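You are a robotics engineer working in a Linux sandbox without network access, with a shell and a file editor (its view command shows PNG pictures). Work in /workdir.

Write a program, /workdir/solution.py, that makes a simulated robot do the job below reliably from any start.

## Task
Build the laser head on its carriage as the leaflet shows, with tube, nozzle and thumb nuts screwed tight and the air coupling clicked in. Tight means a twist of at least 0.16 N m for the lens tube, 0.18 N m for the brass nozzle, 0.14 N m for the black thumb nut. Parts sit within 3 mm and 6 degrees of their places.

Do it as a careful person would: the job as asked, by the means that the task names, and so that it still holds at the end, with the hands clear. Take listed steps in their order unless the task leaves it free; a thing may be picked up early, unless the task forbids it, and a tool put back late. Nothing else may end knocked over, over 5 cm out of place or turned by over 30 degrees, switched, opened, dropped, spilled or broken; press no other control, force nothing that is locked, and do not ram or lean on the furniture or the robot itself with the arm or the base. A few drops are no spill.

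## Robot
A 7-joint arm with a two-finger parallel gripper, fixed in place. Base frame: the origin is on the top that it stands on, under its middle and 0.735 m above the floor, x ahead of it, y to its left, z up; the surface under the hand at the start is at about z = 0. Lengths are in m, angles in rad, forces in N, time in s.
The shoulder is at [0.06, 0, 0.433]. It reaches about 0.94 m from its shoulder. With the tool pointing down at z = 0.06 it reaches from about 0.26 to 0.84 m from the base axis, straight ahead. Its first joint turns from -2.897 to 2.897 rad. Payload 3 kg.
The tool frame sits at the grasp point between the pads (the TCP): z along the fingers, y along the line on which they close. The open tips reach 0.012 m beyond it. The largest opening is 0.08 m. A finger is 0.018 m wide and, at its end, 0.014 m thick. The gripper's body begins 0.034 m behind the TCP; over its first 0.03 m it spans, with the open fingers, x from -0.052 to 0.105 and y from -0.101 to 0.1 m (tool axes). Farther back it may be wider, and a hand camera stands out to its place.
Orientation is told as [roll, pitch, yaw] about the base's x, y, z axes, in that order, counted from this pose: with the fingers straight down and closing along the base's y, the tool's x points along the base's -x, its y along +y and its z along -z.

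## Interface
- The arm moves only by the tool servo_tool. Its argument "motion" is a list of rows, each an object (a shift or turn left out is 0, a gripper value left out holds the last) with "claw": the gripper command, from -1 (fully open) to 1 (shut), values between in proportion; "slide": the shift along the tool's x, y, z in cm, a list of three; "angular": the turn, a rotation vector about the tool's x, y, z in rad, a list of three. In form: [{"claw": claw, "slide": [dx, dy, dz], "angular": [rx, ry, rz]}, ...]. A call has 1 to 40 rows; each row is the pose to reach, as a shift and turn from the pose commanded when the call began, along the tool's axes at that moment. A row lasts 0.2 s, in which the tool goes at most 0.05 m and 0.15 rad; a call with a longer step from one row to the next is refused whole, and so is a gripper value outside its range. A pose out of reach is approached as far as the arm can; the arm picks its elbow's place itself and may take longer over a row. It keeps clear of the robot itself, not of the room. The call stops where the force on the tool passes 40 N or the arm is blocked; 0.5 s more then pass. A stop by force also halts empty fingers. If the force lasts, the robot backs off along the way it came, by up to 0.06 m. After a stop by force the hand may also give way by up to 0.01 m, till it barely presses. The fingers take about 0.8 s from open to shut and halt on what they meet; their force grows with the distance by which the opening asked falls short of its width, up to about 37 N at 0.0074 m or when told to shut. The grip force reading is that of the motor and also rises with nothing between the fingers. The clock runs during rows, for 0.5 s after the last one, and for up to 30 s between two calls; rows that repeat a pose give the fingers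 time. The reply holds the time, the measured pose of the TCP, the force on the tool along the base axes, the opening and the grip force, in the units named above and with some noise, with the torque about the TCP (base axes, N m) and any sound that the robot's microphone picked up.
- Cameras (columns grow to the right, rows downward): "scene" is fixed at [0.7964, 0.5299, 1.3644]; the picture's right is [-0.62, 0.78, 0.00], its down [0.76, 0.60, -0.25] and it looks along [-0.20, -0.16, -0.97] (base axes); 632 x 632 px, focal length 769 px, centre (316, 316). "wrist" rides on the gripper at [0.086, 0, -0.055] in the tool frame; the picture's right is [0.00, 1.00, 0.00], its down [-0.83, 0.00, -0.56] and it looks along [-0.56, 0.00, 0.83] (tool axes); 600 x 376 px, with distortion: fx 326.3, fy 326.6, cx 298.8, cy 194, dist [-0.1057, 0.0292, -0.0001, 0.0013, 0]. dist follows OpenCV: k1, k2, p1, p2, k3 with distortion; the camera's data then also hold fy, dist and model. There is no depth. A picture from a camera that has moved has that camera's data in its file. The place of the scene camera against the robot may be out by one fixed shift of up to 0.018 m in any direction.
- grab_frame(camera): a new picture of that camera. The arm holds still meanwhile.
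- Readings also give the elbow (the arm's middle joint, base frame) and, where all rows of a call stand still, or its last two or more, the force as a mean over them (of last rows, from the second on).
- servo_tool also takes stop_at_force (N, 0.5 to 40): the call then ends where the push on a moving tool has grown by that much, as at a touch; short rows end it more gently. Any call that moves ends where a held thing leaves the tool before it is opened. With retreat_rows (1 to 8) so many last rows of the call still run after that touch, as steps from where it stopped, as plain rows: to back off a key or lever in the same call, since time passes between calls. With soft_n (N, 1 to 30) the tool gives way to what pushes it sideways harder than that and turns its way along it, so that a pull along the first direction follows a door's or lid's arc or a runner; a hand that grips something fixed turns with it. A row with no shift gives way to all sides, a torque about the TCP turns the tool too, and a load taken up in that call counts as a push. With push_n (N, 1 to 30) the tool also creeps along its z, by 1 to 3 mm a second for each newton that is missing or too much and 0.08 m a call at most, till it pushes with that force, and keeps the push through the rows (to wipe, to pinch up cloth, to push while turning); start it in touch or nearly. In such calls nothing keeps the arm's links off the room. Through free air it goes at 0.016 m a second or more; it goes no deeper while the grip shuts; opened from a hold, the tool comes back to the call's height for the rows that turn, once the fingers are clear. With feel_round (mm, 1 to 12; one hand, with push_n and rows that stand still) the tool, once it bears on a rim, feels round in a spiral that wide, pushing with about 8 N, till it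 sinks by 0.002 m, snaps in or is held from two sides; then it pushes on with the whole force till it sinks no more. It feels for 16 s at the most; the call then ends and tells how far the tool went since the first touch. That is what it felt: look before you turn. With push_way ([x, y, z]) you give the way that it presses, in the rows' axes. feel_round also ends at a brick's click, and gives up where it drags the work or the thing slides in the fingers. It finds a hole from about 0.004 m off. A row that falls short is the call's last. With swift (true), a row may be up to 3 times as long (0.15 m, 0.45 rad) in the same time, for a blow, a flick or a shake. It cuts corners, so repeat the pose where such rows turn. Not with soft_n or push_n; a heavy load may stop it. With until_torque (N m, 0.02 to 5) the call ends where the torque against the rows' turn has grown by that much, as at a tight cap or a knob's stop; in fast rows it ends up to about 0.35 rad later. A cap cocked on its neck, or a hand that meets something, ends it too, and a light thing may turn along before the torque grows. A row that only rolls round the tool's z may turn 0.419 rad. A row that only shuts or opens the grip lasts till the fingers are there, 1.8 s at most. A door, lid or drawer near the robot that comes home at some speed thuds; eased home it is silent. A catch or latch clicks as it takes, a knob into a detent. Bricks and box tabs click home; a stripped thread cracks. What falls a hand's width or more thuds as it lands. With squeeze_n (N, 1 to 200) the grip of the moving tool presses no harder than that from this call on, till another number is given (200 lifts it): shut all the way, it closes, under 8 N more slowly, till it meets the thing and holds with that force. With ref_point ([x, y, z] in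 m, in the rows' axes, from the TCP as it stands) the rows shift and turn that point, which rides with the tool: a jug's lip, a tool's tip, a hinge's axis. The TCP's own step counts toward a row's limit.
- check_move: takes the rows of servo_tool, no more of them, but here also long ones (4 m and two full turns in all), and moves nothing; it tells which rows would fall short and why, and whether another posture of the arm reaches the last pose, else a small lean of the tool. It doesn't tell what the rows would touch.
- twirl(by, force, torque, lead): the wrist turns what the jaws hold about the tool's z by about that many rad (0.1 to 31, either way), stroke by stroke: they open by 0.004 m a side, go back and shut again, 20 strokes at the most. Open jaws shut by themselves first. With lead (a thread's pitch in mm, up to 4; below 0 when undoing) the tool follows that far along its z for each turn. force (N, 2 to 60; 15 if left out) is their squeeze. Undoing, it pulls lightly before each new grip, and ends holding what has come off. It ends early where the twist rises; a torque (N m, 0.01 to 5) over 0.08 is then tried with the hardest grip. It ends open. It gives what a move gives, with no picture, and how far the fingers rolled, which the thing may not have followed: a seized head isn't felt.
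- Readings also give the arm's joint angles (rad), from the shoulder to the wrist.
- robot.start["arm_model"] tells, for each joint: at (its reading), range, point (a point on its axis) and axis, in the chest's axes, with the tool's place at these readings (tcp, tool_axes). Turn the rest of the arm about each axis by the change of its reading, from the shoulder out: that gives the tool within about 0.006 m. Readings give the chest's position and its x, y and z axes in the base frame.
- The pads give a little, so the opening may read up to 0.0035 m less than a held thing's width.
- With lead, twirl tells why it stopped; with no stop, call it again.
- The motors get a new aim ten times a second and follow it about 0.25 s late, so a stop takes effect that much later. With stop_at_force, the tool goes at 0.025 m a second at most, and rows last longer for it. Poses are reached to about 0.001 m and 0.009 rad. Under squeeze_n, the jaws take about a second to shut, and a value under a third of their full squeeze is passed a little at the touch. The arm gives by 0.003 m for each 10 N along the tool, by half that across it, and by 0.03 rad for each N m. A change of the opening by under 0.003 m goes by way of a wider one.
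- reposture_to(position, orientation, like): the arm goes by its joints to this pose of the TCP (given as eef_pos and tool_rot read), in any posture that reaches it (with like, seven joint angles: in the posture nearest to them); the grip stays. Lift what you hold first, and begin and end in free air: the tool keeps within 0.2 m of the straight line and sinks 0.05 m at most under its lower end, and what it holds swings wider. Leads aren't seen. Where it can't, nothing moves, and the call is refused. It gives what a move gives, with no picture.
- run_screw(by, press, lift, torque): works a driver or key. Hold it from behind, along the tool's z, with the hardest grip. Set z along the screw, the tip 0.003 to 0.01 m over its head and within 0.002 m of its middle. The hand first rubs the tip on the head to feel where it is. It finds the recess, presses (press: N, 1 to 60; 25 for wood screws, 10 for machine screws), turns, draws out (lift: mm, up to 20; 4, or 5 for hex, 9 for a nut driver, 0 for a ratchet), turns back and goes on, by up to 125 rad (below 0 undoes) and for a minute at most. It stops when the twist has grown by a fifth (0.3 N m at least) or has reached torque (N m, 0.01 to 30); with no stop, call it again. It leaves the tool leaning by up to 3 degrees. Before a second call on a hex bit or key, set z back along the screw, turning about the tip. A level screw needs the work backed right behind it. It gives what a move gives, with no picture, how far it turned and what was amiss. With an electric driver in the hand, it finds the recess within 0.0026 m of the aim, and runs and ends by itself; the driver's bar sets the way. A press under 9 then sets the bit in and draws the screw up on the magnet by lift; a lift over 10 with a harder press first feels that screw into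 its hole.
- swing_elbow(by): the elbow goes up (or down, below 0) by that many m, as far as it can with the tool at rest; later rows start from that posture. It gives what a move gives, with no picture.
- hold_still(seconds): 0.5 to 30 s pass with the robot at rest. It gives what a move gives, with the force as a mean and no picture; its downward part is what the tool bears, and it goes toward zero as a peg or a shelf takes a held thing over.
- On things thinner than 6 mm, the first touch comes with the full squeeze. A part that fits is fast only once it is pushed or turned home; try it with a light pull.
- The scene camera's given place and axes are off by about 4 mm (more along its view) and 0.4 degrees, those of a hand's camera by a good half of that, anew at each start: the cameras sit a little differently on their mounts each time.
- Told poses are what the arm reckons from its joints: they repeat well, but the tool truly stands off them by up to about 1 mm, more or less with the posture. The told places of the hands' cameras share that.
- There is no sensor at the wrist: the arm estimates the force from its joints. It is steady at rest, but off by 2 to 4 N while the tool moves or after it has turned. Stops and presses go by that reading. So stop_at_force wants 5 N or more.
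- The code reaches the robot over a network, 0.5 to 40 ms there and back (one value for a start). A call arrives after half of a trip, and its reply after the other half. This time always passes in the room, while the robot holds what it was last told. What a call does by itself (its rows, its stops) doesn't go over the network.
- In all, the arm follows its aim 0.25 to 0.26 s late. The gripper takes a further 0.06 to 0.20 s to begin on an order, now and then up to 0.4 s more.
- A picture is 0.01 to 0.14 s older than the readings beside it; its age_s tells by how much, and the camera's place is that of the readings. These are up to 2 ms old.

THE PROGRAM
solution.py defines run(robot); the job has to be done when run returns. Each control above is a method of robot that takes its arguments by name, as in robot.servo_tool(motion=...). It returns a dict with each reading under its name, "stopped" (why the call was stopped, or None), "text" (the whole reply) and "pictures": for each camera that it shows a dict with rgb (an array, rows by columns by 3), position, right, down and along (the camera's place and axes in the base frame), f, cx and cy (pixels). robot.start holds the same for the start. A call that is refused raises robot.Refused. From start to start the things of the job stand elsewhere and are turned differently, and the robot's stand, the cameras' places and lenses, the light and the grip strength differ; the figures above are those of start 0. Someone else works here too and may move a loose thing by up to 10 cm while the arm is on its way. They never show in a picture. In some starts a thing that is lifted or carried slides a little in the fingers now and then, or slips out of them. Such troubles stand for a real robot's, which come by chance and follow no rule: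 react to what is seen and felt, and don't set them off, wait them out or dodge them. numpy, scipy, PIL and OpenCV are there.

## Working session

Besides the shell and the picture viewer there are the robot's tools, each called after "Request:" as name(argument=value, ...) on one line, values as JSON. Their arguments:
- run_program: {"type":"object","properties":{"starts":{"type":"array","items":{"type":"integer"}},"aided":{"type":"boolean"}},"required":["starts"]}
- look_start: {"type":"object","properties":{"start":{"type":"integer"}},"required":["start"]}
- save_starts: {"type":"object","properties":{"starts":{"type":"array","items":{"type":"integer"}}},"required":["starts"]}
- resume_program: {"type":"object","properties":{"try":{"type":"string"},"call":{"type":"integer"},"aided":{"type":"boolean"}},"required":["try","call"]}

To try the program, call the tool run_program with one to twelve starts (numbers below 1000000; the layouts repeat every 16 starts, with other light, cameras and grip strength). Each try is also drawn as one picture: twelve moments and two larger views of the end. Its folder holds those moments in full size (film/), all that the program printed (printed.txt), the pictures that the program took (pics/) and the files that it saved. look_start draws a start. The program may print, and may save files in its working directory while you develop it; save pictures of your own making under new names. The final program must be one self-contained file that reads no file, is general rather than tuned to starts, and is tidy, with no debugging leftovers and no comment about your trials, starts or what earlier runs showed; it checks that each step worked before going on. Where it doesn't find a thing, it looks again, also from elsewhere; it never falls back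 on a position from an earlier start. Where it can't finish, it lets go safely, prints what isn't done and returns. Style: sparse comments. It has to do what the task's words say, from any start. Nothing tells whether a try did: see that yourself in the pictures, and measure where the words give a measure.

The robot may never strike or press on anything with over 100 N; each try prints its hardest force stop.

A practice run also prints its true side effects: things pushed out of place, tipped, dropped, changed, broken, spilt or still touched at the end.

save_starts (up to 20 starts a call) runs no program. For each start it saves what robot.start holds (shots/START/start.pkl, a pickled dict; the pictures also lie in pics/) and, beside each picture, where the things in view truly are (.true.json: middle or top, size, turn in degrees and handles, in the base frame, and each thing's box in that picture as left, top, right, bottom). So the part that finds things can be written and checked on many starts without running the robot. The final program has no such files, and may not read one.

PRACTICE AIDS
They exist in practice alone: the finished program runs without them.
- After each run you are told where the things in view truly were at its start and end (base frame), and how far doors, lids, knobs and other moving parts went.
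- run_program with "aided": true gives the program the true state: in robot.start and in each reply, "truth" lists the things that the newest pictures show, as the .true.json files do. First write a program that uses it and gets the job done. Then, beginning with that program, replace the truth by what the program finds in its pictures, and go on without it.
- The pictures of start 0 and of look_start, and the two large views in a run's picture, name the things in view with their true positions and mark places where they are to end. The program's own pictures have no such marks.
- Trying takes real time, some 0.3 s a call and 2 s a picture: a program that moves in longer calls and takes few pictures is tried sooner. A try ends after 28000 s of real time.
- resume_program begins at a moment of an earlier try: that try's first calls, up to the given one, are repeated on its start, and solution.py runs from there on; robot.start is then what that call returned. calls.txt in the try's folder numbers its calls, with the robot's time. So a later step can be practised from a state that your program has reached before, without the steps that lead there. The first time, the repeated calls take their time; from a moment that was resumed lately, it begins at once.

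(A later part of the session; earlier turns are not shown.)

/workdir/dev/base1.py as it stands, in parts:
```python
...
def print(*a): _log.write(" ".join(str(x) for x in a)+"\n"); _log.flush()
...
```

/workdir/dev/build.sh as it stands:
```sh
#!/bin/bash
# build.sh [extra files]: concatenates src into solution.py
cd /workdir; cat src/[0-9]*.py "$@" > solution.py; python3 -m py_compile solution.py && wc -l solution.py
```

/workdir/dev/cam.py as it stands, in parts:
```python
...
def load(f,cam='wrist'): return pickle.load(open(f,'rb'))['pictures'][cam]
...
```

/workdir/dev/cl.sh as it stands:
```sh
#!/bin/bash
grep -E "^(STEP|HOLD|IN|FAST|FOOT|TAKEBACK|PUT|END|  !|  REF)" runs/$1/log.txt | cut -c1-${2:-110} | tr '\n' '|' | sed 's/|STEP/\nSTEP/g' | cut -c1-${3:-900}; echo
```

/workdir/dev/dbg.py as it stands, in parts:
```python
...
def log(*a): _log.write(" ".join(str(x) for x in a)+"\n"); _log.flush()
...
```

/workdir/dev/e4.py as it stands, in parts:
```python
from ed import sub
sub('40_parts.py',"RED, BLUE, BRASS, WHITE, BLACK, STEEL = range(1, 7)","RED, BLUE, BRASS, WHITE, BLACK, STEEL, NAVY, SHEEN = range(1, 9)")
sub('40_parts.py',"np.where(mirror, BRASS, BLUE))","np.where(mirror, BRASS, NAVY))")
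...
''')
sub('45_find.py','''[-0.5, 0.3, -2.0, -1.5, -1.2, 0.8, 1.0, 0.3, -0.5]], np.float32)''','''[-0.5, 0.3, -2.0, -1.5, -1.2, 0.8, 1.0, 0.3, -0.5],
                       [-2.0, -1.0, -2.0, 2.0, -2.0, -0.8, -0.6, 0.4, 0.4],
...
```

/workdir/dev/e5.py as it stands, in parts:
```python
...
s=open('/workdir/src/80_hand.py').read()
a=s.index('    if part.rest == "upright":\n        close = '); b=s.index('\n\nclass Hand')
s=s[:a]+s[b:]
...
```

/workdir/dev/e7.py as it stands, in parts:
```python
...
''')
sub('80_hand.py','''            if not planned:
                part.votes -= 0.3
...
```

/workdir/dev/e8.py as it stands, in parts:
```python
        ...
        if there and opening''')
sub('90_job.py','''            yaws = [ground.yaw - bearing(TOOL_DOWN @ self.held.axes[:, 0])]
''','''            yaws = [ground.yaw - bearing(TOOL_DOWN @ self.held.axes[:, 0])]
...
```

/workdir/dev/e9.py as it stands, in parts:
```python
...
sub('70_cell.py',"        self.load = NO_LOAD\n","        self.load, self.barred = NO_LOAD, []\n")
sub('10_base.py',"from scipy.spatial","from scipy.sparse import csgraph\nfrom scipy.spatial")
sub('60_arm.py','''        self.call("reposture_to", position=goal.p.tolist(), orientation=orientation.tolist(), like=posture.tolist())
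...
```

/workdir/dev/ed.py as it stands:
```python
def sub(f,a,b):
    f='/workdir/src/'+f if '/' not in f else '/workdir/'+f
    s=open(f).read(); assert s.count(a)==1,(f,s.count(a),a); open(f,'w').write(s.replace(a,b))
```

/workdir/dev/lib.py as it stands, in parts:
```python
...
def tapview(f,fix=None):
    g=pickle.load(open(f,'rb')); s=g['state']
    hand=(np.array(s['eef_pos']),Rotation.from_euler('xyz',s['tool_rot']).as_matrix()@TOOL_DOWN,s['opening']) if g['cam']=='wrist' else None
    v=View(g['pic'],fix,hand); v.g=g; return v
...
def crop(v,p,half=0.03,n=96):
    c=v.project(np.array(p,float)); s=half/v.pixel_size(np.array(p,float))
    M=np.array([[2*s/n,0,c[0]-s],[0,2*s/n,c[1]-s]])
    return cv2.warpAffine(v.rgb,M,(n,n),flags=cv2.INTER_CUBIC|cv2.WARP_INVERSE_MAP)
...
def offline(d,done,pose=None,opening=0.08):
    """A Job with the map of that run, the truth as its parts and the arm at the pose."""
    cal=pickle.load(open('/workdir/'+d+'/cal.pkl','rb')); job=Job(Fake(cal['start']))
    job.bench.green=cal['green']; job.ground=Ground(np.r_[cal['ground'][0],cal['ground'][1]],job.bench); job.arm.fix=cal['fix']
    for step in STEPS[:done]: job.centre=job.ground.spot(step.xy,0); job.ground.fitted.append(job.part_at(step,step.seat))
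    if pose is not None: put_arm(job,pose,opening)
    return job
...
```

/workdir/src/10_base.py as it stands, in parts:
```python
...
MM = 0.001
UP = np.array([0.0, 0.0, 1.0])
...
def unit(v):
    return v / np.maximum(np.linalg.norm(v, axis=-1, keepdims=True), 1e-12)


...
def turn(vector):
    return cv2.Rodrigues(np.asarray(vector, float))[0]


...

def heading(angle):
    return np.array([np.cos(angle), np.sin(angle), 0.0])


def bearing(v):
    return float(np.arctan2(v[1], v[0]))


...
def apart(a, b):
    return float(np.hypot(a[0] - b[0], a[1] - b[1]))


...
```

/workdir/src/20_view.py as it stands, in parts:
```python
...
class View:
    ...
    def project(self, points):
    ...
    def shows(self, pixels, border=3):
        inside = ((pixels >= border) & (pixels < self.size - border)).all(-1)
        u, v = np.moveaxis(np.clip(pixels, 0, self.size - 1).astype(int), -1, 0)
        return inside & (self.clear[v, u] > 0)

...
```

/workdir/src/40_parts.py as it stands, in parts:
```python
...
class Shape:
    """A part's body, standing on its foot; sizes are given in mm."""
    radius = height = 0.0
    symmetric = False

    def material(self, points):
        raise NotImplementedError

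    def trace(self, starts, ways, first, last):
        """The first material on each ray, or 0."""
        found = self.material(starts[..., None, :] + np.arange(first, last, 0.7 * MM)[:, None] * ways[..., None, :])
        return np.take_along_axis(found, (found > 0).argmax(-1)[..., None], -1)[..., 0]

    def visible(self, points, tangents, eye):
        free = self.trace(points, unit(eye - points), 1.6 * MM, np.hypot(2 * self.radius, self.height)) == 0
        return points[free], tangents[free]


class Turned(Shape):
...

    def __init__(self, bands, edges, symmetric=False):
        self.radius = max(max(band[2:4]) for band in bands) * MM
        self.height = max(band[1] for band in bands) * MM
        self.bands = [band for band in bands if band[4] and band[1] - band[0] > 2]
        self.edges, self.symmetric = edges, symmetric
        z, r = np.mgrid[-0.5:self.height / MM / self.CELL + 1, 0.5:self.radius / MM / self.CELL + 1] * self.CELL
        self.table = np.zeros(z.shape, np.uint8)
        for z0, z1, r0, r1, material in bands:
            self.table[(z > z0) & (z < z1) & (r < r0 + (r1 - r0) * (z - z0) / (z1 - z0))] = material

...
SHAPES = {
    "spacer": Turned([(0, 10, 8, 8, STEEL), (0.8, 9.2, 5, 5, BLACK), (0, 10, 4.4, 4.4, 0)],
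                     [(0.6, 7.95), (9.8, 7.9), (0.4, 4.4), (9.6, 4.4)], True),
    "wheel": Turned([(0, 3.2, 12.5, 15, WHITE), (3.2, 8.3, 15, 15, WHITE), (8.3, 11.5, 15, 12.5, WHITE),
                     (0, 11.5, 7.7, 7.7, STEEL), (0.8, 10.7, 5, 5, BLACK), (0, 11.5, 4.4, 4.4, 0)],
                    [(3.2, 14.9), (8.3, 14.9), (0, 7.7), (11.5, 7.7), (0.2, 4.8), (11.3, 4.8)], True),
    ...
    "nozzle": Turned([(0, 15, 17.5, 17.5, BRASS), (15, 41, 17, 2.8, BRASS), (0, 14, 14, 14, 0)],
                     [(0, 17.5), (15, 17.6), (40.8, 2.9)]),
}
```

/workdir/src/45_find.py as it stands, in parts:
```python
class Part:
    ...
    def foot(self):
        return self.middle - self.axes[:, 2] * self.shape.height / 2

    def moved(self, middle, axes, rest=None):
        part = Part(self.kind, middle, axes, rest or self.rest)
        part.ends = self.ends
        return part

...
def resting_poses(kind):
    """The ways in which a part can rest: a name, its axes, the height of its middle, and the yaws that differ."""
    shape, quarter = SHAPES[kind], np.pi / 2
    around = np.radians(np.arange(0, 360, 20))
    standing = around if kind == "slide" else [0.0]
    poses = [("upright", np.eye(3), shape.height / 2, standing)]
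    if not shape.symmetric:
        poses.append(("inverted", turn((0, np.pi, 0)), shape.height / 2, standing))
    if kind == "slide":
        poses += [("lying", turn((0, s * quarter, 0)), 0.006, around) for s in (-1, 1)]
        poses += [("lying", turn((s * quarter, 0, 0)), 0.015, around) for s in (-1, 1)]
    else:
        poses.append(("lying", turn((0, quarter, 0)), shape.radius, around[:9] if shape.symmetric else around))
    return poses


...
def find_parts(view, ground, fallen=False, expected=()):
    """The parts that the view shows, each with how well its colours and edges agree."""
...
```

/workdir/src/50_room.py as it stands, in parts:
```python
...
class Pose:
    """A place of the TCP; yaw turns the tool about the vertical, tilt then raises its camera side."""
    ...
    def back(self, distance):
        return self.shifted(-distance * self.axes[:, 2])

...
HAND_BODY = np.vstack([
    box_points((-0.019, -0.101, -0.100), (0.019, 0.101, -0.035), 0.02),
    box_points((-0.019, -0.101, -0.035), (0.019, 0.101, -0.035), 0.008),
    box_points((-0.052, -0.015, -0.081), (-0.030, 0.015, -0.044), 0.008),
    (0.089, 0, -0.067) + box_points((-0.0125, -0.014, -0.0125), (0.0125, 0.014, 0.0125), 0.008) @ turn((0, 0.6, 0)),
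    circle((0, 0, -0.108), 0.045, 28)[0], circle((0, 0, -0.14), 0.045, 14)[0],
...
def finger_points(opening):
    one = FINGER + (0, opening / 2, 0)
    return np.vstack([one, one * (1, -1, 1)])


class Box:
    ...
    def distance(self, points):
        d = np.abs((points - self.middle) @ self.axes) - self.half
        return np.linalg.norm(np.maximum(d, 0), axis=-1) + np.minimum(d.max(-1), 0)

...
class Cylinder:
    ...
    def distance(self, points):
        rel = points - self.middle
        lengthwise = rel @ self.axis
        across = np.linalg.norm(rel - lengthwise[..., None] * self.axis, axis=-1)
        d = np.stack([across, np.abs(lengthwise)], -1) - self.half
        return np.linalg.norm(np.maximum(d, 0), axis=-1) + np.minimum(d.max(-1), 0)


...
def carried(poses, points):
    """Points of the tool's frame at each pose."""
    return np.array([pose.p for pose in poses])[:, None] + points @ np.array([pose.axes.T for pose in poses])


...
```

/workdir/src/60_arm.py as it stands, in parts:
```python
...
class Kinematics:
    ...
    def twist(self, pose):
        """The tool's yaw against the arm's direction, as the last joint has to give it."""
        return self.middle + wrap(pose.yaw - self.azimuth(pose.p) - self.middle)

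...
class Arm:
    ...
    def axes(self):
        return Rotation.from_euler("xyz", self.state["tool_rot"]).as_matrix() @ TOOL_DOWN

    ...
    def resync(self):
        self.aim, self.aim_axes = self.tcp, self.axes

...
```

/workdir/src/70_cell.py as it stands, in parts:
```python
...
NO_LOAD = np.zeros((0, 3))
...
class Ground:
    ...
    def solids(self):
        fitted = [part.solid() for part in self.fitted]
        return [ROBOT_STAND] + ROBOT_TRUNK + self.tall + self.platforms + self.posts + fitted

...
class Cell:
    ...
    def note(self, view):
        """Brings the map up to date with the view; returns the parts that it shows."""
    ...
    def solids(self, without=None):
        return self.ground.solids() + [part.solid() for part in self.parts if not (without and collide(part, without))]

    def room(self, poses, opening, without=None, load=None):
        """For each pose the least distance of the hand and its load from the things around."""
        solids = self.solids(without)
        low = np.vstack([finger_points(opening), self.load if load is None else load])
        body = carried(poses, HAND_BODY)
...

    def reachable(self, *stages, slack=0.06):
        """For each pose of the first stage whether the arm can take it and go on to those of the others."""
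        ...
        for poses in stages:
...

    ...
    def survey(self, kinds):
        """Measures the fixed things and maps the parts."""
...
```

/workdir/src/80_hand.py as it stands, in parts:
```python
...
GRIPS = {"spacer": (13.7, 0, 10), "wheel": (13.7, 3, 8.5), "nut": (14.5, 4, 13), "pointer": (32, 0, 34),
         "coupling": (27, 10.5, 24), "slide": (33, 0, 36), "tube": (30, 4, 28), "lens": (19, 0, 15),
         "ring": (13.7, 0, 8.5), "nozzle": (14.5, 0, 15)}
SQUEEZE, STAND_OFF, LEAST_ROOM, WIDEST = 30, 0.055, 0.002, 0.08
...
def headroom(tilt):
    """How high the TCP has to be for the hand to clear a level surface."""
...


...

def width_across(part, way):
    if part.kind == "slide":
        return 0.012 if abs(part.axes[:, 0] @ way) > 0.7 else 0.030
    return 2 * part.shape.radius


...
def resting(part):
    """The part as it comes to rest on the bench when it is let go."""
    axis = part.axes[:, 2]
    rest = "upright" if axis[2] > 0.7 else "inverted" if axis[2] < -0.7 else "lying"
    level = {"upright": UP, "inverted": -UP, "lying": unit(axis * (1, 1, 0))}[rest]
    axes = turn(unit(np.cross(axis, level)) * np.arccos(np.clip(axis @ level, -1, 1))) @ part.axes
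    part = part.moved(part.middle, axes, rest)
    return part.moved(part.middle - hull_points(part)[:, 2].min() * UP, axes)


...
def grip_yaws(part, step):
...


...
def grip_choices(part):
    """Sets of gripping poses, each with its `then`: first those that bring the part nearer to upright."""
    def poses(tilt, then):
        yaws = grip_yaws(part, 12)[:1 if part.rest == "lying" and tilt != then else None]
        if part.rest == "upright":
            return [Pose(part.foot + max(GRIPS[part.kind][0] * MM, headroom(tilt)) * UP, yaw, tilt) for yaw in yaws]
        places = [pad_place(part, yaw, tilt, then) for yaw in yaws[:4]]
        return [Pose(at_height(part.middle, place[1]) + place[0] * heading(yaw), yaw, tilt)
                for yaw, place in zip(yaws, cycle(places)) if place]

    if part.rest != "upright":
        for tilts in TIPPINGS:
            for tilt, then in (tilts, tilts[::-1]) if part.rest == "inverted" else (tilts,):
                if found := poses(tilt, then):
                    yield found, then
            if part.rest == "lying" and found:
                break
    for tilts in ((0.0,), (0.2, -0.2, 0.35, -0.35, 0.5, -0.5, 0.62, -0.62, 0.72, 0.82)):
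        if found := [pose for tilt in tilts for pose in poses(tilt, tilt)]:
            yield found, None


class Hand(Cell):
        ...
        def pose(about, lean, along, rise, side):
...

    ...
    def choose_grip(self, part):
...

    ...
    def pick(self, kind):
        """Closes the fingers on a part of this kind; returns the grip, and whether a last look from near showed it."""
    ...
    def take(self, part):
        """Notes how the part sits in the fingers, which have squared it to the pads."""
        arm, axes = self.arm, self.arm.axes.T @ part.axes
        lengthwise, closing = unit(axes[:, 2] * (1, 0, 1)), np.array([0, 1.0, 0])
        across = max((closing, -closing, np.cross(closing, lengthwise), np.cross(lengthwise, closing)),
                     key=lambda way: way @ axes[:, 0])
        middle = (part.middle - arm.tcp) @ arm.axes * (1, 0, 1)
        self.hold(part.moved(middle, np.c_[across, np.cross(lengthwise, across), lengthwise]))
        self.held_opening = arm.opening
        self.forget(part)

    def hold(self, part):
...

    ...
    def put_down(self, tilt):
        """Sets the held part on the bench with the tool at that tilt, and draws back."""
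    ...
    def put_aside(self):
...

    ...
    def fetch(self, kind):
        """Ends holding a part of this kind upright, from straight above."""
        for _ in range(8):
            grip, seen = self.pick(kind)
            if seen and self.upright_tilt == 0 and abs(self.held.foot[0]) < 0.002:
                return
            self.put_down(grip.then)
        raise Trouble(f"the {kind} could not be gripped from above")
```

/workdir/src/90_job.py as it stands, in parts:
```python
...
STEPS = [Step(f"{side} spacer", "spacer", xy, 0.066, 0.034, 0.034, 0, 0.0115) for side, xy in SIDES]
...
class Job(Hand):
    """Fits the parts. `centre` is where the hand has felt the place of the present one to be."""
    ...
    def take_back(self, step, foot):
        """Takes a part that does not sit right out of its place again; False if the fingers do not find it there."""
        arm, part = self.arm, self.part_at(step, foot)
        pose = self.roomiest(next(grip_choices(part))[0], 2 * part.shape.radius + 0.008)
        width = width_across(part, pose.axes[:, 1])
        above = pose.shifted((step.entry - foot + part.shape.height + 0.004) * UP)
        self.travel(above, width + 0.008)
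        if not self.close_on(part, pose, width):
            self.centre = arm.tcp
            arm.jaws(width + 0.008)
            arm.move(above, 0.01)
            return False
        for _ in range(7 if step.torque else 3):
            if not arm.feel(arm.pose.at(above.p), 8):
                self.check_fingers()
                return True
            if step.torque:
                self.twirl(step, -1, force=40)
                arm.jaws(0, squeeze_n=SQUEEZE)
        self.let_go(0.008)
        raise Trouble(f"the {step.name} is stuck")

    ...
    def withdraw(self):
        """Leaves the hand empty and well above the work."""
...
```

Request:
run_program(starts=[53,54], aided=true)

```text
start 53: the program ran to its end; ended at 1175 s after 362 calls; force stops 0; side effects: none; picture: runs/027_start53/film.png
truly, at the start (base frame, m): blue mirror slide middle [0.469, 0.36, 0.018], turned 21.0 degrees; red dot pointer middle [0.547, 0.246, 0.017], turned -35.0 degrees; mounted lens middle [0.348, 0.107, 0.008], turned 3.0 degrees; red seal ring middle [0.117, 0.352, 0.004], turned 106.0 degrees; steel spacer middle [0.462, 0.467, 0.005], turned -132.0 degrees; white guide wheel middle [0.746, 0.215, 0.006], turned -83.0 degrees; steel spacer middle [0.523, 0.197, 0.005], turned 78.0 degrees; white guide wheel middle [0.665, 0.162, 0.006], turned 45.0 degrees; air coupling middle [0.635, 0.326, 0.015], turned -24.0 degrees; lens tube middle [0.252, 0.221, 0.018], turned 87.0 degrees; brass nozzle middle [0.353, 0.205, 0.021], turned -41.0 degrees; black thumb nut middle [0.535, 0.342, 0.007], turned -117.0 degrees; black thumb nut middle [0.688, 0.358, 0.007], turned 144.0 degrees; drilled block middle [0.59, 0.41, 0.008], turned 0.0 degrees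; leaflet middle [0.36, 0.602, 0.133], turned -1.0 degrees
truly, at the end (base frame, m): blue mirror slide middle [0.469, 0.36, 0.018], turned 21.0 degrees; red dot pointer middle [0.547, 0.246, 0.017], turned -35.0 degrees; mounted lens middle [0.348, 0.107, 0.008], turned 3.0 degrees; red seal ring middle [0.117, 0.352, 0.004], turned 106.0 degrees; steel spacer middle [0.408, 0.28, 0.039], turned 158.0 degrees; white guide wheel middle [0.408, 0.28, 0.05], turned -67.0 degrees; steel spacer middle [0.332, 0.28, 0.039], turned 99.0 degrees; white guide wheel middle [0.332, 0.28, 0.05], turned 19.0 degrees; air coupling middle [0.66, 0.411, 0.008], turned -17.0 degrees; lens tube middle [0.252, 0.221, 0.018], turned 87.0 degrees; brass nozzle middle [0.353, 0.205, 0.021], turned -41.0 degrees; black thumb nut middle [0.408, 0.28, 0.062], turned 73.0 degrees; black thumb nut middle [0.332, 0.28, 0.062], turned -139.0 degrees; drilled block middle [0.59, 0.41, 0.008], turned 0.0 degrees; leaflet middle [0.36, 0.602, 0.133], turned -1.0 degrees
Stopped: the coupling could not be picked up. Not fitted: air coupling, pointer, mirror slide, lens tube, lens, seal ring, nozzle.

start 54: the program ran to its end; ended at 3728 s after 1507 calls; force stops 0; side effects: none; picture: runs/027_start54/film.png
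truly, at the start (base frame, m): blue mirror slide middle [0.741, 0.232, 0.018], turned -168.0 degrees; red dot pointer middle [0.425, -0.065, 0.017], turned 24.0 degrees; mounted lens middle [0.63, 0.025, 0.008], turned 125.0 degrees; red seal ring middle [0.644, 0.385, 0.004], turned -105.0 degrees; steel spacer middle [0.451, -0.041, 0.005], turned -80.0 degrees; white guide wheel middle [0.371, -0.033, 0.006], turned -162.0 degrees; steel spacer middle [0.297, 0.057, 0.005], turned 170.0 degrees; white guide wheel middle [0.576, -0.052, 0.006], turned -106.0 degrees; air coupling middle [0.246, -0.078, 0.015], turned -13.0 degrees; lens tube middle [0.358, 0.267, 0.018], turned 79.0 degrees; brass nozzle middle [0.49, 0.214, 0.021], turned -155.0 degrees; black thumb nut middle [0.398, 0.038, 0.007], turned 79.0 degrees; black thumb nut middle [0.206, -0.18, 0.007], turned -174.0 degrees
truly, at the end (base frame, m): blue mirror slide middle [0.576, 0.095, 0.06], turned -135.0 degrees; red dot pointer middle [0.523, 0.024, 0.059], turned 143.0 degrees; mounted lens middle [0.545, 0.064, 0.098], turned 132.0 degrees; red seal ring middle [0.545, 0.064, 0.1], turned -148.0 degrees; white guide wheel middle [0.529, 0.133, 0.05], turned -153.0 degrees; white guide wheel middle [0.475, 0.079, 0.05], turned 149.0 degrees; air coupling middle [0.504, 0.042, 0.065], turned -15.0 degrees; lens tube middle [0.544, 0.064, 0.078], turned -159.0 degrees; brass nozzle middle [0.561, 0.186, 0.013], turned 80.0 degrees; black thumb nut middle [0.475, 0.079, 0.062], turned -141.0 degrees; black thumb nut middle [0.529, 0.133, 0.062], turned 47.0 degrees; leaflet middle [0.734, -0.12, 0.133], turned -132.0 degrees; drilled block middle [0.438, -0.141, 0.008], turned -135.0 degrees
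Stopped: the nozzle could not be picked up. Not fitted: nozzle.
```

```bash
cd /workdir; dev/cl.sh 027_start53 70 700; dev/cl.sh 027_start54 60 700
```

```text
STEP left spacer call 12|HOLD spacer [-0.4  0.1  0. ] 0.58 true [(array([ 1. ,  0.4, -0.1]), 1)|IN left spacer [ -0.2   0.2 -34.1] 0.034|FAST left spacer True|FOOT left spacer -0.1
STEP right spacer call 31|  ! LET FALL spacer 0.5|  ! check_fingers Dropped the spacer left the fingers|PUT spacer 0.0|PUT spacer -0.62|HOLD spacer [0.1 0.6 0. ] 0.57 true [(array([ 1.2,  0.3, -0.1]), 0)]|IN right spacer [ -0.2  -0.4 -34. ] 0.034|FAST right spacer True|FOOT right spacer 0.0
STEP left wheel call 102|HOLD wheel [ 0.3  1.4 -0. ] 0.79 true [(array([ 0.2, -0.6,  0.4]), 0)]|IN left wheel [  0.1   0.2 -44.2] 0.044|FAST left wheel True|FOOT left wheel -0.8
STEP right wheel call 121|  ! LET FALL wheel 0.7|  ! check_fingers Dropped the wheel left the fingers|  ! no grip wheel [0.1871 0.5132 0.015 ] lying|  ! no grip wheel [0.2416 0.5113 0.015 ] lying|  ! no grip wheel [0.1779 0.5126 0.015 ] lying|  ! pick Trouble the wheel could not be picked up|HOLD wheel [-0.7  1.2  0. ] 0.79 true [(array([-0.3, -0.1,  0.4]), 0)]|IN right wheel [ -0.1  -0.  -44.1] 0.044|FAST right wheel True|FOOT right wheel -0.6
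STEP left thumb nut call 229|  ! LET FALL nut -0.6|  ! check_fingers Dropped the nut left the fingers|HOLD nut [ 0.1  1.1 -0. ] 0.55 true [(array([0.3, 0.2, 0.3]), 0)]|IN left thumb nut [  0.    0.1 -62.3] 0.062|FAST left thumb nut True|FOOT left thumb nut 0.1
STEP right thumb nut call 263|  ! LET FALL nut -0.6|  ! check_fingers Dropped the nut left the fingers|HOLD nut [-1.1  0.3  0. ] 0.17 true [(array([-0.2,  0.4, -0.2]), 0)]|IN right thumb nut [  0.4  -1.4 -62.4] 0.062|FAST right thumb nut True|FOOT right thumb nut 0.1
STEP air coupling call 301|  ! LET FALL coupling 0.5|  ! check_fingers Dropped the coupling left the fingers|  ! no grip coupling [0.6585 0.4114 0.0075] lying|  ! no grip coupling [0.6584 0.4109 0.0075] lying|  ! no grip coupling [0.6584 0.4115 0.0075] lying|  ! pick Trouble the coupling could not be picked up|  ! no grip coupling [0.6584 0.4115 0.0075] lying|  ! no grip coupling [0.6583 0.4113 0.0075] lying|  ! no grip coupling [0.6584 0.4111 0.0075] lying|  ! pick Trouble the coupling could not be picked up|  ! no grip coupling [0.6584 0.4111 0.0075] lying|  ! no grip coupling [0.6582 0.4111 0.0075] lying|  ! no grip coupling [0.6586 0.4114 0.0075] lying|  ! pick Trouble the coupling could

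STEP left spacer call 22|HOLD spacer [-0.3  0.2 -0. ] 0.57 true [(array([-1.2,  0.4, |IN left spacer [ -0.4  -0.1 -34.1] 0.034|FAST left spacer True|FOOT left spacer 0.4
STEP right spacer call 41|  ! LET FALL spacer -0.5|  ! check_fingers Dropped the spacer left the fingers|PUT spacer -0.2|HOLD spacer [-1.1 -0.4  0. ] 0.58 true [(array([-2. ,  0.4, |IN right spacer [ -0.2   0.1 -33.7] 0.034|FAST right spacer True|FOOT right spacer 0.5
STEP left wheel call 85|HOLD wheel [ 0.8 -0.4  0. ] 0.76 true [(array([-0.9,  0.1,  |IN left wheel [  0.8   0.4 -44.2] 0.044|FAST left wheel True|FOOT left wheel 0.0
STEP right wheel call 107|  ! LET FALL wheel 0.7|  ! check_fingers Dropped the wheel left the fingers|PUT wheel -0.2|HOLD wheel [-0.6  0.8  0. ] 0.73 true [(array([ 0.3, -0.2, -|IN right wheel [ -0.   0. -44.] 0.044|FAST right wheel True|FOOT right wheel -0.3
STEP left thumb nut call 172|  ! LET FALL nut 0.5|  ! check_fingers Dropped the nut left the fingers|PUT nut 0.2|HOLD nut [ 1.  -0.6 -0. ] 0.55 true [(array([-0.9,  0.1,  0.|IN left thumb nut [  0.5  -0.1 -61.8] 0.062|FAST left thumb nut True|FOOT left thumb nut 0.4
STEP right thumb nut call 217|  ! LET FALL nut -0.6|  ! check_fingers Dropped the nut left the fingers|PUT nut -0.62|PUT nut 0.0|PUT nut -0.62|  REFUSED reposture_to {'position': [0.2515813827977531, 0.3|  ! travel Trouble a move ended early (the held thing left t|  ! check_fingers Dropped the nut left the fingers|  ! put_down Dropped the nut left the fingers|HOLD nut [ 0.4 -0.8  0. ] 0.55 true [(array([-1. , -0.1, -0.|IN right thumb nut [  0.2  -0.3 -61.8] 0.062|FAST right thumb nut True|FOOT right thumb nut 0.5
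STEP air coupling call 311|  ! LET FALL coupling 0.9|  ! check_fingers Dropped the coupling left the fingers|PUT coupling 0.0|PUT coupling -0.62|  REFUSED reposture_to {'position': [0.33565110795516107, -0|HOLD coupling [ 0.2 -0.7  0. ] 0.5 true [(array([-0.1,  0.1,|IN air coupling [  0.    0.1 -55.5] 0.056|FAST air coupling True|FOOT air coupling 0.6
STEP pointer call 371|  ! LET FALL pointer 0.9|  ! check_fingers Dropped the pointer left the fingers|PUT pointer 0.0|PUT pointer -0.62|  REFUSED reposture_to {'position': [0.39956169365814653, -0|HOLD pointer [-0.  -1.1  0. ] 0.46 true [(array([-0.4,  0.1,|IN pointer [  0.2  -0.5 -42.1] 0.042|FAST pointer True|FOOT pointer 0.3
STEP mirror slide call 433|  ! LET FALL slide -0.6|  ! check_fingers Dropped the slide left the fingers|PUT slide 0.0|PUT slide -0.62|HOLD slide [-0.2 -0.  -0. ] 0.27 true [(array([-0.4, -0.4,  |IN mirror slide [  1.3   0.2 -41.9] 0.042|FAST mirror slide True|FOOT mirror slide 0.5
STEP lens tube call 490|  ! LET FALL tube -0.6|  ! check_fingers Dropped the tube left the fingers|PUT tube -0.62|HOLD tube [ 1.6 -0.4  0. ] 0.72 true [(array([ 0.5, -0.2,  0|IN lens tube [  0.2  -0.1 -64.4] 0.064|FAST lens tube True|FOOT lens tube 0.8
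STEP lens call 537|  ! LET FALL lens 0.0|  ! check_fingers Dropped the lens left the fingers|HOLD lens [-0.3 -0.6  0. ] 0.34 true [(array([0.1, 0.3, 0.1]|IN lens [ -0.1   1.  -89.9] 0.09|FAST lens True|FOOT lens 0.5
STEP seal ring call 572|  ! LET FALL ring 0.9|  ! check_fingers Dropped the ring left the fingers|HOLD ring [ 0.2 -0.7 -0. ] 0.65 true [(array([-0.1,  0.1,  0|IN seal ring [  0.6  -0.5 -96.3] 0.096|FAST seal ring True|FOOT seal ring 0.7
STEP nozzle call 607|  ! LET FALL nozzle -0.6|  ! check_fingers Dropped the nozzle left the fingers|  ! pick Trouble the nozzle could not be picked up|  ! no grip nozzle [0.5598 0.187  0.0175] lying|  ! no grip nozzle [0.5587 0.1865 0.0175] lying|  ! no grip nozzle [0.5587 0.1858 0.0175] lying|  ! pick Trouble the nozzle could not be picked up|  ! no grip nozzle [0.5592 0.1858 0.0175] lying|  ! no grip nozzle [0.559  0.1866 0.0175] lying|  ! no grip nozzle [0.5557 0.1933 0.0175] lying|  ! pick Trouble the nozzle could not be picked up|  ! no grip nozzle [0.5548 0.1865 0.0175] lying|  ! no grip nozzle [0.5579 0.1878 0.0175] lying|  ! no grip nozzle [0.5597 0.1886 0.0175] lying|  ! pick Troubl
```

```bash
cd /workdir && awk '/^STEP air/,/^END/' runs/027_start53/log.txt | grep -E "^(  saw|  grip|  ! |  #[0-9]+ pic)" | head -14 | cut -c1-420; grep -E "^MAP" runs/027_start53/log.txt | cut -c1-140; python3 - <<'EOF'
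import pickle,glob
for d,name in (('027_start53','air coupling'),('027_start54','brass nozzle')):
    prev=None
    for f in sorted(glob.glob('/workdir/runs/%s/g*.pkl'%d)):
        g=pickle.load(open(f,'rb')); t=[(x['centre'],x['tilt'],x['yaw']) for x in g['truth'] or [] if x['name']==name]
        if t and t!=prev: print(f[-8:-4],t); prev=t
EOF
grep -B1 -A1 "Dropped" runs/01[3-9]*/log.txt runs/02[0-4]*/log.txt | grep -E "#" | cut -c1-200 | head -24
```

```text
  grip coupling [0.6336 0.3264 0.027 ] upright tw 42 tilt 0.00 open 0.027 then 0.00
  #304 picture wrist air coupling
  saw coupling(0.634 0.326 t0.92 v1.50)
  ! LET FALL coupling 0.5
  ! check_fingers Dropped the coupling left the fingers
  #314 picture wrist air coupling
  saw slide(0.467 0.360 t1.12 v1.50) pointer(0.546 0.246 t1.06 v1.50) coupling/lying(0.659 0.411 t1.03 v0.48) wheel/lying(0.613 0.404 t0.57 v0.02) coupling/lying(0.642 0.404 t0.52 v-0.03) spacer/lying(0.483 0.502 t0.56 v0.01) spacer/lying(0.429 0.507 t0.52 v-0.03)
  ! no grip coupling [0.6585 0.4114 0.0075] lying
  #317 picture wrist air coupling
  saw coupling/lying(0.658 0.411 t0.88 v0.51) pointer/lying(0.620 0.393 t0.69 v0.14) coupling/lying(0.499 0.504 t0.53 v-0.02)
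  ! no grip coupling [0.6584 0.4109 0.0075] lying
  #320 picture wrist air coupling
  saw pointer(0.545 0.245 t1.32 v1.50) coupling/lying(0.658 0.411 t1.04 v0.70) pointer/lying(0.620 0.394 t0.55 v0.14) spacer/lying(0.559 0.502 t0.50 v-0.05)
  ! no grip coupling [0.6584 0.4115 0.0075] lying
MAP [0.3685 0.3137 0.    ] 0.08147609319253736 [ 0.002   0.0002 -0.0031 -0.0002 -0.0015  0.0029] True spacer(0.461 0.466 t1.12 v1.50) nozzle
0002 [([0.635, 0.326, 0.015], 0, -24.0)]
0314 [([0.66, 0.411, 0.008], 90, -17.0)]
0002 [([0.49, 0.214, 0.021], 0, -155.0)]
0621 [([0.56, 0.185, 0.013], 121, 76.0)]
1271 [([0.561, 0.186, 0.013], 121, 80.0)]
runs/015_start12/log.txt-  #53 servo 1  115.9 [0.5471, 0.2826, 0.0678] [0.004, -0.001, -2.295] F [0.9, -0.7, 0.4] o 0.0799 0.1 q [0.7, 0.1, 2.1, -0.2, 0.3, -3.4] 
runs/015_start2/log.txt-  #247 servo 1  887.4 [0.0649, 0.3449, 0.0821] [0.0, -0.002, -1.886] F [0.3, 0.8, -0.1] o 0.08 0.2 q [0.5, -0.1, 2.8, -0.3, -0.1, -2.6] 
runs/016_start30/log.txt-  #234 servo 1  709.3 [0.77, 0.105, 0.1329] [-0.004, -0.001, -3.14] F [1.1, -1.7, -0.5] o 0.0799 0.1 q [0.9, -0.0, 1.4, 0.0, 0.8, -3.0] 
runs/021_start31/log.txt-  #92 servo 1  188.1 [0.3828, 0.3772, 0.0787] [0.002, 0.0, 2.51] F [-0.4, 0.1, 1.0] o 0.0802 0.0 q [0.6, 0.0, 2.3, -0.0, 0.2, -1.6] 
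runs/024_start12/log.txt-  #237 servo 1  779.8 [0.6764, 0.2734, 0.0844] [0.002, 0.0, -0.126] F [0.4, -1.9, -1.4] o 0.0798 0.1 q [0.9, -0.0, 1.6, 0.0, 0.6, 0.5] 
```

```bash
cd /workdir/dev && cat > t37.py <<'EOF'
from lib import *
job=offline('runs/027_start53',6); job.fallen=True
v=tapview('/workdir/runs/027_start53/g0320.pkl',job.arm.fix); s=v.g['state']
job.arm.state=dict(job.arm.state,**s); job.arm.resync()
job.note(v); part=[p for p in job.parts if p.kind=='coupling'][0]
print(part.middle,part.axes[:,2],job.ground.platforms[2].middle,job.ground.platforms[2].half)
for poses,then in grip_choices(part):
    ready=[p.back(STAND_OFF) for p in poses]
    print(then,[(round(p.tilt,2),round(np.degrees(job.arm.kin.twist(p)))) for p in poses],job.room(poses,0,part,NO_LOAD),job.room(poses,0.021,part,NO_LOAD),job.reachable(ready,poses),job.room(ready,0.05,part,NO_LOAD))
    for p in poses[:2]: print('   ',p.p,[(type(s).__name__,np.round(s.middle,2)) for s in job.solids(part) if s.distance(carried([p],np.vstack([HAND_BODY,finger_points(0.021)]))).min()<0.002])
print(job.choose_grip(part))
cv2.imwrite('../v/a.png',crop(v,part.middle,0.08,480)[...,::-1])
EOF
python3 t37.py
```

```text
[0.6585 0.4115 0.0075] [-0.2754 -0.9613 -0.0071] [0.5893 0.41   0.008 ] [0.048 0.022 0.008]
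-0.62 [(0.9, 220)] [0.0037] [-0.0045] [False] [0.0222]
    [0.6576 0.4086 0.0176] [('Box', array([0.59, 0.41, 0.01]))]
None [(0.0, 220), (0.0, 40)] [0.0049 0.0049] [-0.0052 -0.0052] [ True  True] [0.0427 0.0427]
    [0.6582 0.4105 0.0157] [('Box', array([0.59, 0.41, 0.01]))]
    [0.6582 0.4105 0.0157] [('Box', array([0.59, 0.41, 0.01]))]
None [(0.2, 220), (0.2, 40), (-0.2, 220), (-0.2, 40), (0.35, 220), (0.35, 40), (-0.35, 220), (-0.35, 40), (0.5, 220), (0.5, 40), (-0.5, 220), (-0.5, 40), (0.62, 220), (0.62, 40), (-0.62, 220), (-0.62, 40), (0.72, 220), (0.72, 40), (0.82, 220), (0.82, 40)] [0.0046 0.0046 0.0046 0.0046 0.0041 0.0042 0.0042 0.0041 0.0041 0.0036 0.0036 0.0041 0.0039 0.0037 0.0037 0.0042 0.0039 0.0036 0.0039 0.0035] [-0.0052 -0.0053 -0.0053 -0.0052 -0.0056 -0.0059 -0.0059 -0.0056 -0.005  -0.0057 -0.0057 -0.005  -0.0048 -0.005  -0.005  -0.0045 -0.0046 -0.0052 -0.0051 -0.0054] [ True  True  True  True  True False False  True  True False False  True False False False  True False False False False] [0.0396 0.0398 0.0398 0.0396 0.0374 0.0385 0.0385 0.0374 0.034  0.0366 0.0366 0.034  0.0305 0.0356 0.0362 0.0312 0.0272 0.0313 0.0237 0.0257]
    [0.6579 0.4095 0.0153] [('Box', array([0.59, 0.41, 0.01]))]
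    [0.6585 0.4115 0.0153] [('Box', array([0.59, 0.41, 0.01]))]
None
```

View /workdir/v/a.png

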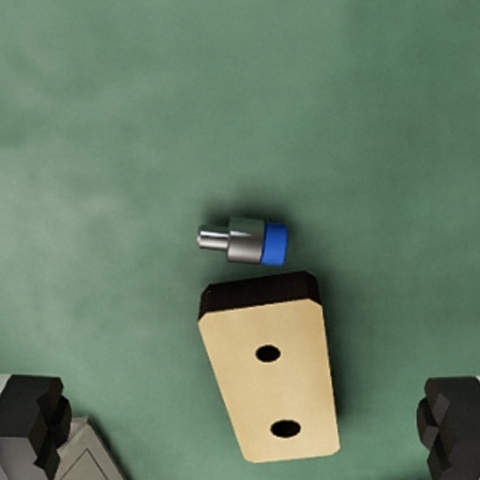

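```bash
cd /workdir/dev && cat > /tmp/e1.py <<'EOF'
from ed import sub
sub('10_base.py','''def heading(angle):''','''def turn_onto(a, b):
    """The least turn that takes one direction to the other."""
    return turn(unit(np.cross(a, b)) * np.arccos(np.clip(a @ b, -1, 1)))


def heading(angle):''')
sub('40_parts.py','''    """A part's body, standing on its foot; sizes are given in mm."""
    radius = height = 0.0
''','''    """A part's body, standing on its foot; sizes are given in mm. Lying, its top end points down by `dip`."""
    radius = height = dip = 0.0
''')
sub('40_parts.py','''edges, symmetric=False):''','''edges, symmetric=False, dip=0.0):''')
sub('40_parts.py','''self.edges, self.symmetric = edges, symmetric''','''self.edges, self.symmetric, self.dip = edges, symmetric, dip''')
sub('40_parts.py','''(40.8, 2.9)]),''','''(40.8, 2.9)], dip=0.53),''')
sub('45_find.py','''        poses.append(("lying", turn((0, quarter, 0)), shape.radius, around[:9] if shape.symmetric else around))
''','''        height = max(r * MM * np.cos(shape.dip) + (z * MM - shape.height / 2) * np.sin(shape.dip)
                     for _, z, _, r, _ in shape.bands)
        poses.append(("lying", turn((0, quarter + shape.dip, 0)), height, around[:9] if shape.symmetric else around))
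''')
sub('80_hand.py','''def width_across(part, way):
    if part.kind == "slide":
        return 0.012 if abs(part.axes[:, 0] @ way) > 0.7 else 0.030
    return 2 * part.shape.radius
''','''def squeezed(part, way):
    """The part's width between fingers that close about this way, and the direction in which they then bear on it."""
    shares = way @ part.axes
    if part.kind == "slide" or abs(shares[2]) > 0.7:
        k = np.abs(shares).argmax()
        return (0.012, 0.030, part.shape.height)[k], np.sign(shares[k]) * part.axes[:, k]
    return 2 * part.shape.radius, unit(way - shares[2] * part.axes[:, 2])
''')
sub('80_hand.py','''    level = {"upright": UP, "inverted": -UP, "lying": unit(axis * (1, 1, 0))}[rest]
    axes = turn(unit(np.cross(axis, level)) * np.arccos(np.clip(axis @ level, -1, 1))) @ part.axes
''','''    lying = unit(heading(bearing(axis)) - np.tan(part.shape.dip) * UP)
    axes = turn_onto(axis, {"upright": UP, "inverted": -UP, "lying": lying}[rest]) @ part.axes
''')
sub('80_hand.py','''    def poses(tilt, then):
        yaws = grip_yaws(part, 12)[:1 if part.rest == "lying" and tilt != then else None]
''','''    def poses(tilt, then, about=0.0):
        yaws = about + grip_yaws(part, 12)[:1 if part.rest == "lying" and tilt != then else None]
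''')
sub('80_hand.py','''    for tilts in ((0.0,), (0.2, -0.2, 0.35, -0.35, 0.5, -0.5, 0.62, -0.62, 0.72, 0.82)):
        if found := [pose for tilt in tilts for pose in poses(tilt, tilt)]:
            yield found, None
''','''    by_its_ends = part.rest == "lying" and not part.shape.dip
    for tilts in ((0.0,), (0.2, -0.2, 0.35, -0.35, 0.5, -0.5, 0.62, -0.62, 0.72, 0.82)):
        for about in (0.0, np.pi / 2)[:1 + by_its_ends]:
            if found := [pose for tilt in tilts for pose in poses(tilt, tilt, about)]:
                yield found, None
''')
sub('80_hand.py','''            width = width_across(part, pose.axes[:, 1])
''','''            width, _ = squeezed(part, pose.axes[:, 1])
''')
sub('90_job.py','''        width = width_across(part, pose.axes[:, 1])
''','''        width, _ = squeezed(part, pose.axes[:, 1])
''')
sub('80_hand.py','''        arm, axes = self.arm, self.arm.axes.T @ part.axes
        lengthwise, closing = unit(axes[:, 2] * (1, 0, 1)), np.array([0, 1.0, 0])
        across = max((closing, -closing, np.cross(closing, lengthwise), np.cross(lengthwise, closing)),
                     key=lambda way: way @ axes[:, 0])
        middle = (part.middle - arm.tcp) @ arm.axes * (1, 0, 1)
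        self.hold(part.moved(middle, np.c_[across, np.cross(lengthwise, across), lengthwise]))
''','''        arm, closing = self.arm, self.arm.axes[:, 1]
        axes = turn_onto(squeezed(part, closing)[1], closing) @ part.axes
        self.hold(part.moved((part.middle - arm.tcp) @ arm.axes * (1, 0, 1), arm.axes.T @ axes))
''')
sub('80_hand.py','''            if seen and self.upright_tilt == 0 and abs(self.held.foot[0]) < 0.002:
''','''            if seen and self.held.axes[2, 2] < -np.cos(0.03) and abs(self.held.foot[0]) < 0.002:
''')
EOF
PYTHONPATH=. python3 /tmp/e1.py; awk 'length>120{print FILENAME":"FNR}' ../src/*.py; python3 t37.py | tail -1; cat > t38.py <<'EOF'
from lib import *
for k in SHAPES: print(k,[round(p[2]*1000,1) for p in resting_poses(k)],end='; ')
print()
job=offline('runs/027_start54',12); job.fallen=True
crops=[]
for f in sorted(glob.glob('/workdir/runs/027_start54/g*.pkl')):
    n=int(f[-8:-4])
    if not 615<n<700: continue
    v=tapview(f,job.arm.fix); c=np.array([0.56,0.185,0.013])
    if not v.shows(v.project(c)): continue
    ps=[p for p in find_parts(v,job.ground,True) if apart(p.middle,c)<0.03]
    print(n,[(p.kind,p.rest,round(float(p.trust),2),((p.middle-c)*1000).round(1).tolist(),round(np.degrees(bearing(p.axes[:,2])))) for p in ps])
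    crops.append(crop(v,c,0.05,200))
    if ps and ps[0].kind=='nozzle': part=ps[0]; st=v.g['state']
    if len(crops)==10: break
cv2.imwrite('../v/a.png',np.vstack([np.hstack(crops[:5]),np.hstack(crops[5:10])])[...,::-1])
job.arm.state=dict(job.arm.state,**st); job.arm.resync(); part.votes=1; job.sightings=[part]
print([(len(p),round(p[0].tilt,2),t) for p,t in grip_choices(part)])
g=job.choose_grip(part); print(g and (g.pose.p,g.pose.tilt,g.then,g.opening))
EOF
python3 t38.py
```

```text
Grip(pose=<lib.Pose object at 0x7f78b81c02f0>, width=0.029, opening=np.float64(0.041), then=0.0)
spacer [5.0, np.float64(8.0)]; wheel [5.8, np.float64(15.0)]; nut [6.5, 6.5, np.float64(12.0)]; pointer [17.0, 17.0, np.float64(6.0)]; coupling [14.5, 14.5, np.float64(7.5)]; slide [18.0, 18.0, 6.0, 6.0, 15.0, 15.0]; tube [18.0, 18.0, np.float64(15.0)]; lens [7.5, 7.5, np.float64(10.0)]; ring [4.2, np.float64(12.4)]; nozzle [20.5, 20.5, np.float64(12.8)]; 
621 [('nozzle', 'lying', 0.59, [-1.4, 0.7, -0.2], 163)]
623 [('nozzle', 'lying', 1.12, [0.4, 0.6, -0.2], 160)]
626 [('nozzle', 'lying', 0.66, [0.0, 3.0, -0.2], 151)]
628 [('nozzle', 'lying', 0.78, [-0.4, 2.4, -0.2], 153)]
632 [('nozzle', 'lying', 0.6, [6.9, -12.8, -0.2], -111)]
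635 [('nozzle', 'lying', 0.83, [1.1, 1.4, -0.2], 159)]
639 [('nozzle', 'lying', 0.73, [0.2, 1.6, -0.2], 155)]
642 [('nozzle', 'lying', 0.92, [0.0, 0.8, -0.2], 162)]
645 [('nozzle', 'lying', 0.88, [0.3, 0.8, -0.2], 163)]
648 [('nozzle', 'lying', 0.71, [0.5, 0.6, -0.2], 163)]
[(1, 0.9, -0.62), (2, 0.0, None), (20, 0.2, None)]
None
```

View /workdir/v/a.png

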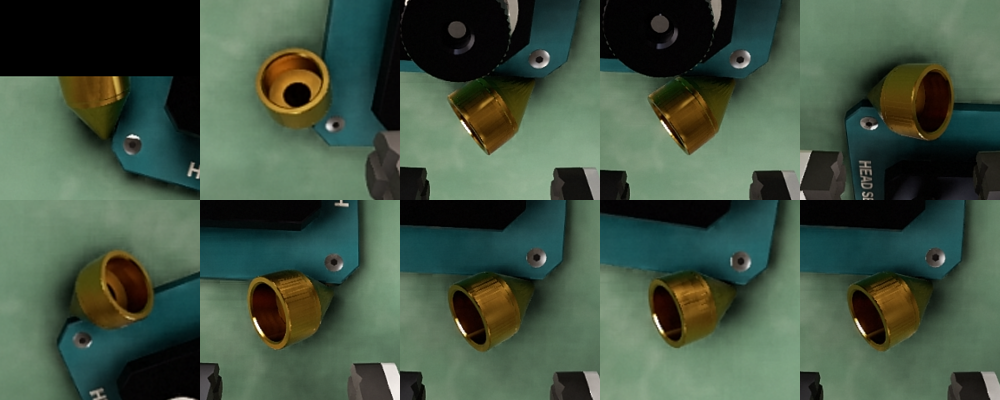

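```bash
cd /workdir && cat > dev/laytest.py <<'EOF'

def _run(robot):
    job=Job(robot); job.survey([s.kind for s in STEPS]); choices=grip_choices
    def tip(part):
        for tilt,then in ((0.85,-0.62),(-0.62,0.9)):
            yield [Pose(part.foot+max(GRIPS[part.kind][0]*MM*0.7,headroom(tilt))*UP,yaw,tilt) for yaw in grip_yaws(part,12)],then
    def ends(part):
        yield list(choices(part))[2]
    for kind,mode in KINDS:
        robot.tag=kind; log('STEP',kind,'call',robot.n); job.failed=[]
        try:
            globals()['grip_choices']=tip
            g,_=job.pick(kind); globals()['grip_choices']=choices
            job.put_down(g.then)
            if mode:
                globals()['grip_choices']=ends
                g,_=job.pick(kind); globals()['grip_choices']=choices
                job.put_down(g.then)
            job.fetch(kind); log('FAST',kind,'upright again'); job.put_aside()
        except Exception as e:
            log('  ! failed',kind,repr(e)); globals()['grip_choices']=choices
            if job.held: job.put_aside()
    job.withdraw()
KINDS=[('nozzle',0),('lens',0),('ring',0),('coupling',1),('tube',1)]
EOF
dev/build.sh dev/dbg.py dev/main.py dev/laytest.py
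```

```text
2095 solution.py
```

Request:
run_program(starts=[48], aided=true)

```text
start 48: the program ran to its end; ended at 523 s after 243 calls; force stops 0; side effects: none; picture: runs/028_start48/film.png
truly, at the start (base frame, m): blue mirror slide middle [0.863, 0.255, 0.018], turned 167.0 degrees; red dot pointer middle [0.336, 0.062, 0.017], turned -136.0 degrees; mounted lens middle [0.581, 0.026, 0.008], turned -67.0 degrees; red seal ring middle [0.719, 0.129, 0.004], turned -10.0 degrees; steel spacer middle [0.361, 0.235, 0.005], turned -43.0 degrees; white guide wheel middle [0.457, 0.327, 0.006], turned -147.0 degrees; steel spacer middle [0.299, 0.364, 0.005], turned 93.0 degrees; white guide wheel middle [0.296, -0.068, 0.006], turned -62.0 degrees; air coupling middle [0.192, 0.199, 0.015], turned 179.0 degrees; lens tube middle [0.73, 0.033, 0.018], turned 34.0 degrees; brass nozzle middle [0.652, 0.178, 0.021], turned 165.0 degrees; black thumb nut middle [0.471, 0.012, 0.007], turned -43.0 degrees; black thumb nut middle [0.205, 0.382, 0.007], turned 122.0 degrees; drilled block middle [0.26, 0.04, 0.008], turned 180.0 degrees
truly, at the end (base frame, m): blue mirror slide middle [0.863, 0.255, 0.018], turned 167.0 degrees; red dot pointer middle [0.336, 0.062, 0.017], turned -136.0 degrees; mounted lens middle [0.63, 0.284, 0.008], turned -23.0 degrees; red seal ring middle [0.749, 0.135, 0.004], turned -10.0 degrees; steel spacer middle [0.361, 0.235, 0.005], turned -43.0 degrees; white guide wheel middle [0.457, 0.327, 0.006], turned -147.0 degrees; steel spacer middle [0.299, 0.364, 0.005], turned 93.0 degrees; white guide wheel middle [0.296, -0.068, 0.006], turned -62.0 degrees; air coupling middle [0.273, 0.284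, 0.008], turned -167.0 degrees; lens tube middle [0.842, 0.021, 0.015], turned 100.0 degrees; brass nozzle middle [0.668, 0.177, 0.013], turned -52.0 degrees; black thumb nut middle [0.471, 0.012, 0.007], turned -43.0 degrees; black thumb nut middle [0.205, 0.382, 0.007], turned 122.0 degrees; leaflet middle [0.578, -0.155, 0.133], turned -178.0 degrees; red offcut middle [0.94, -0.17, 0.003], turned 171.0 degrees
```

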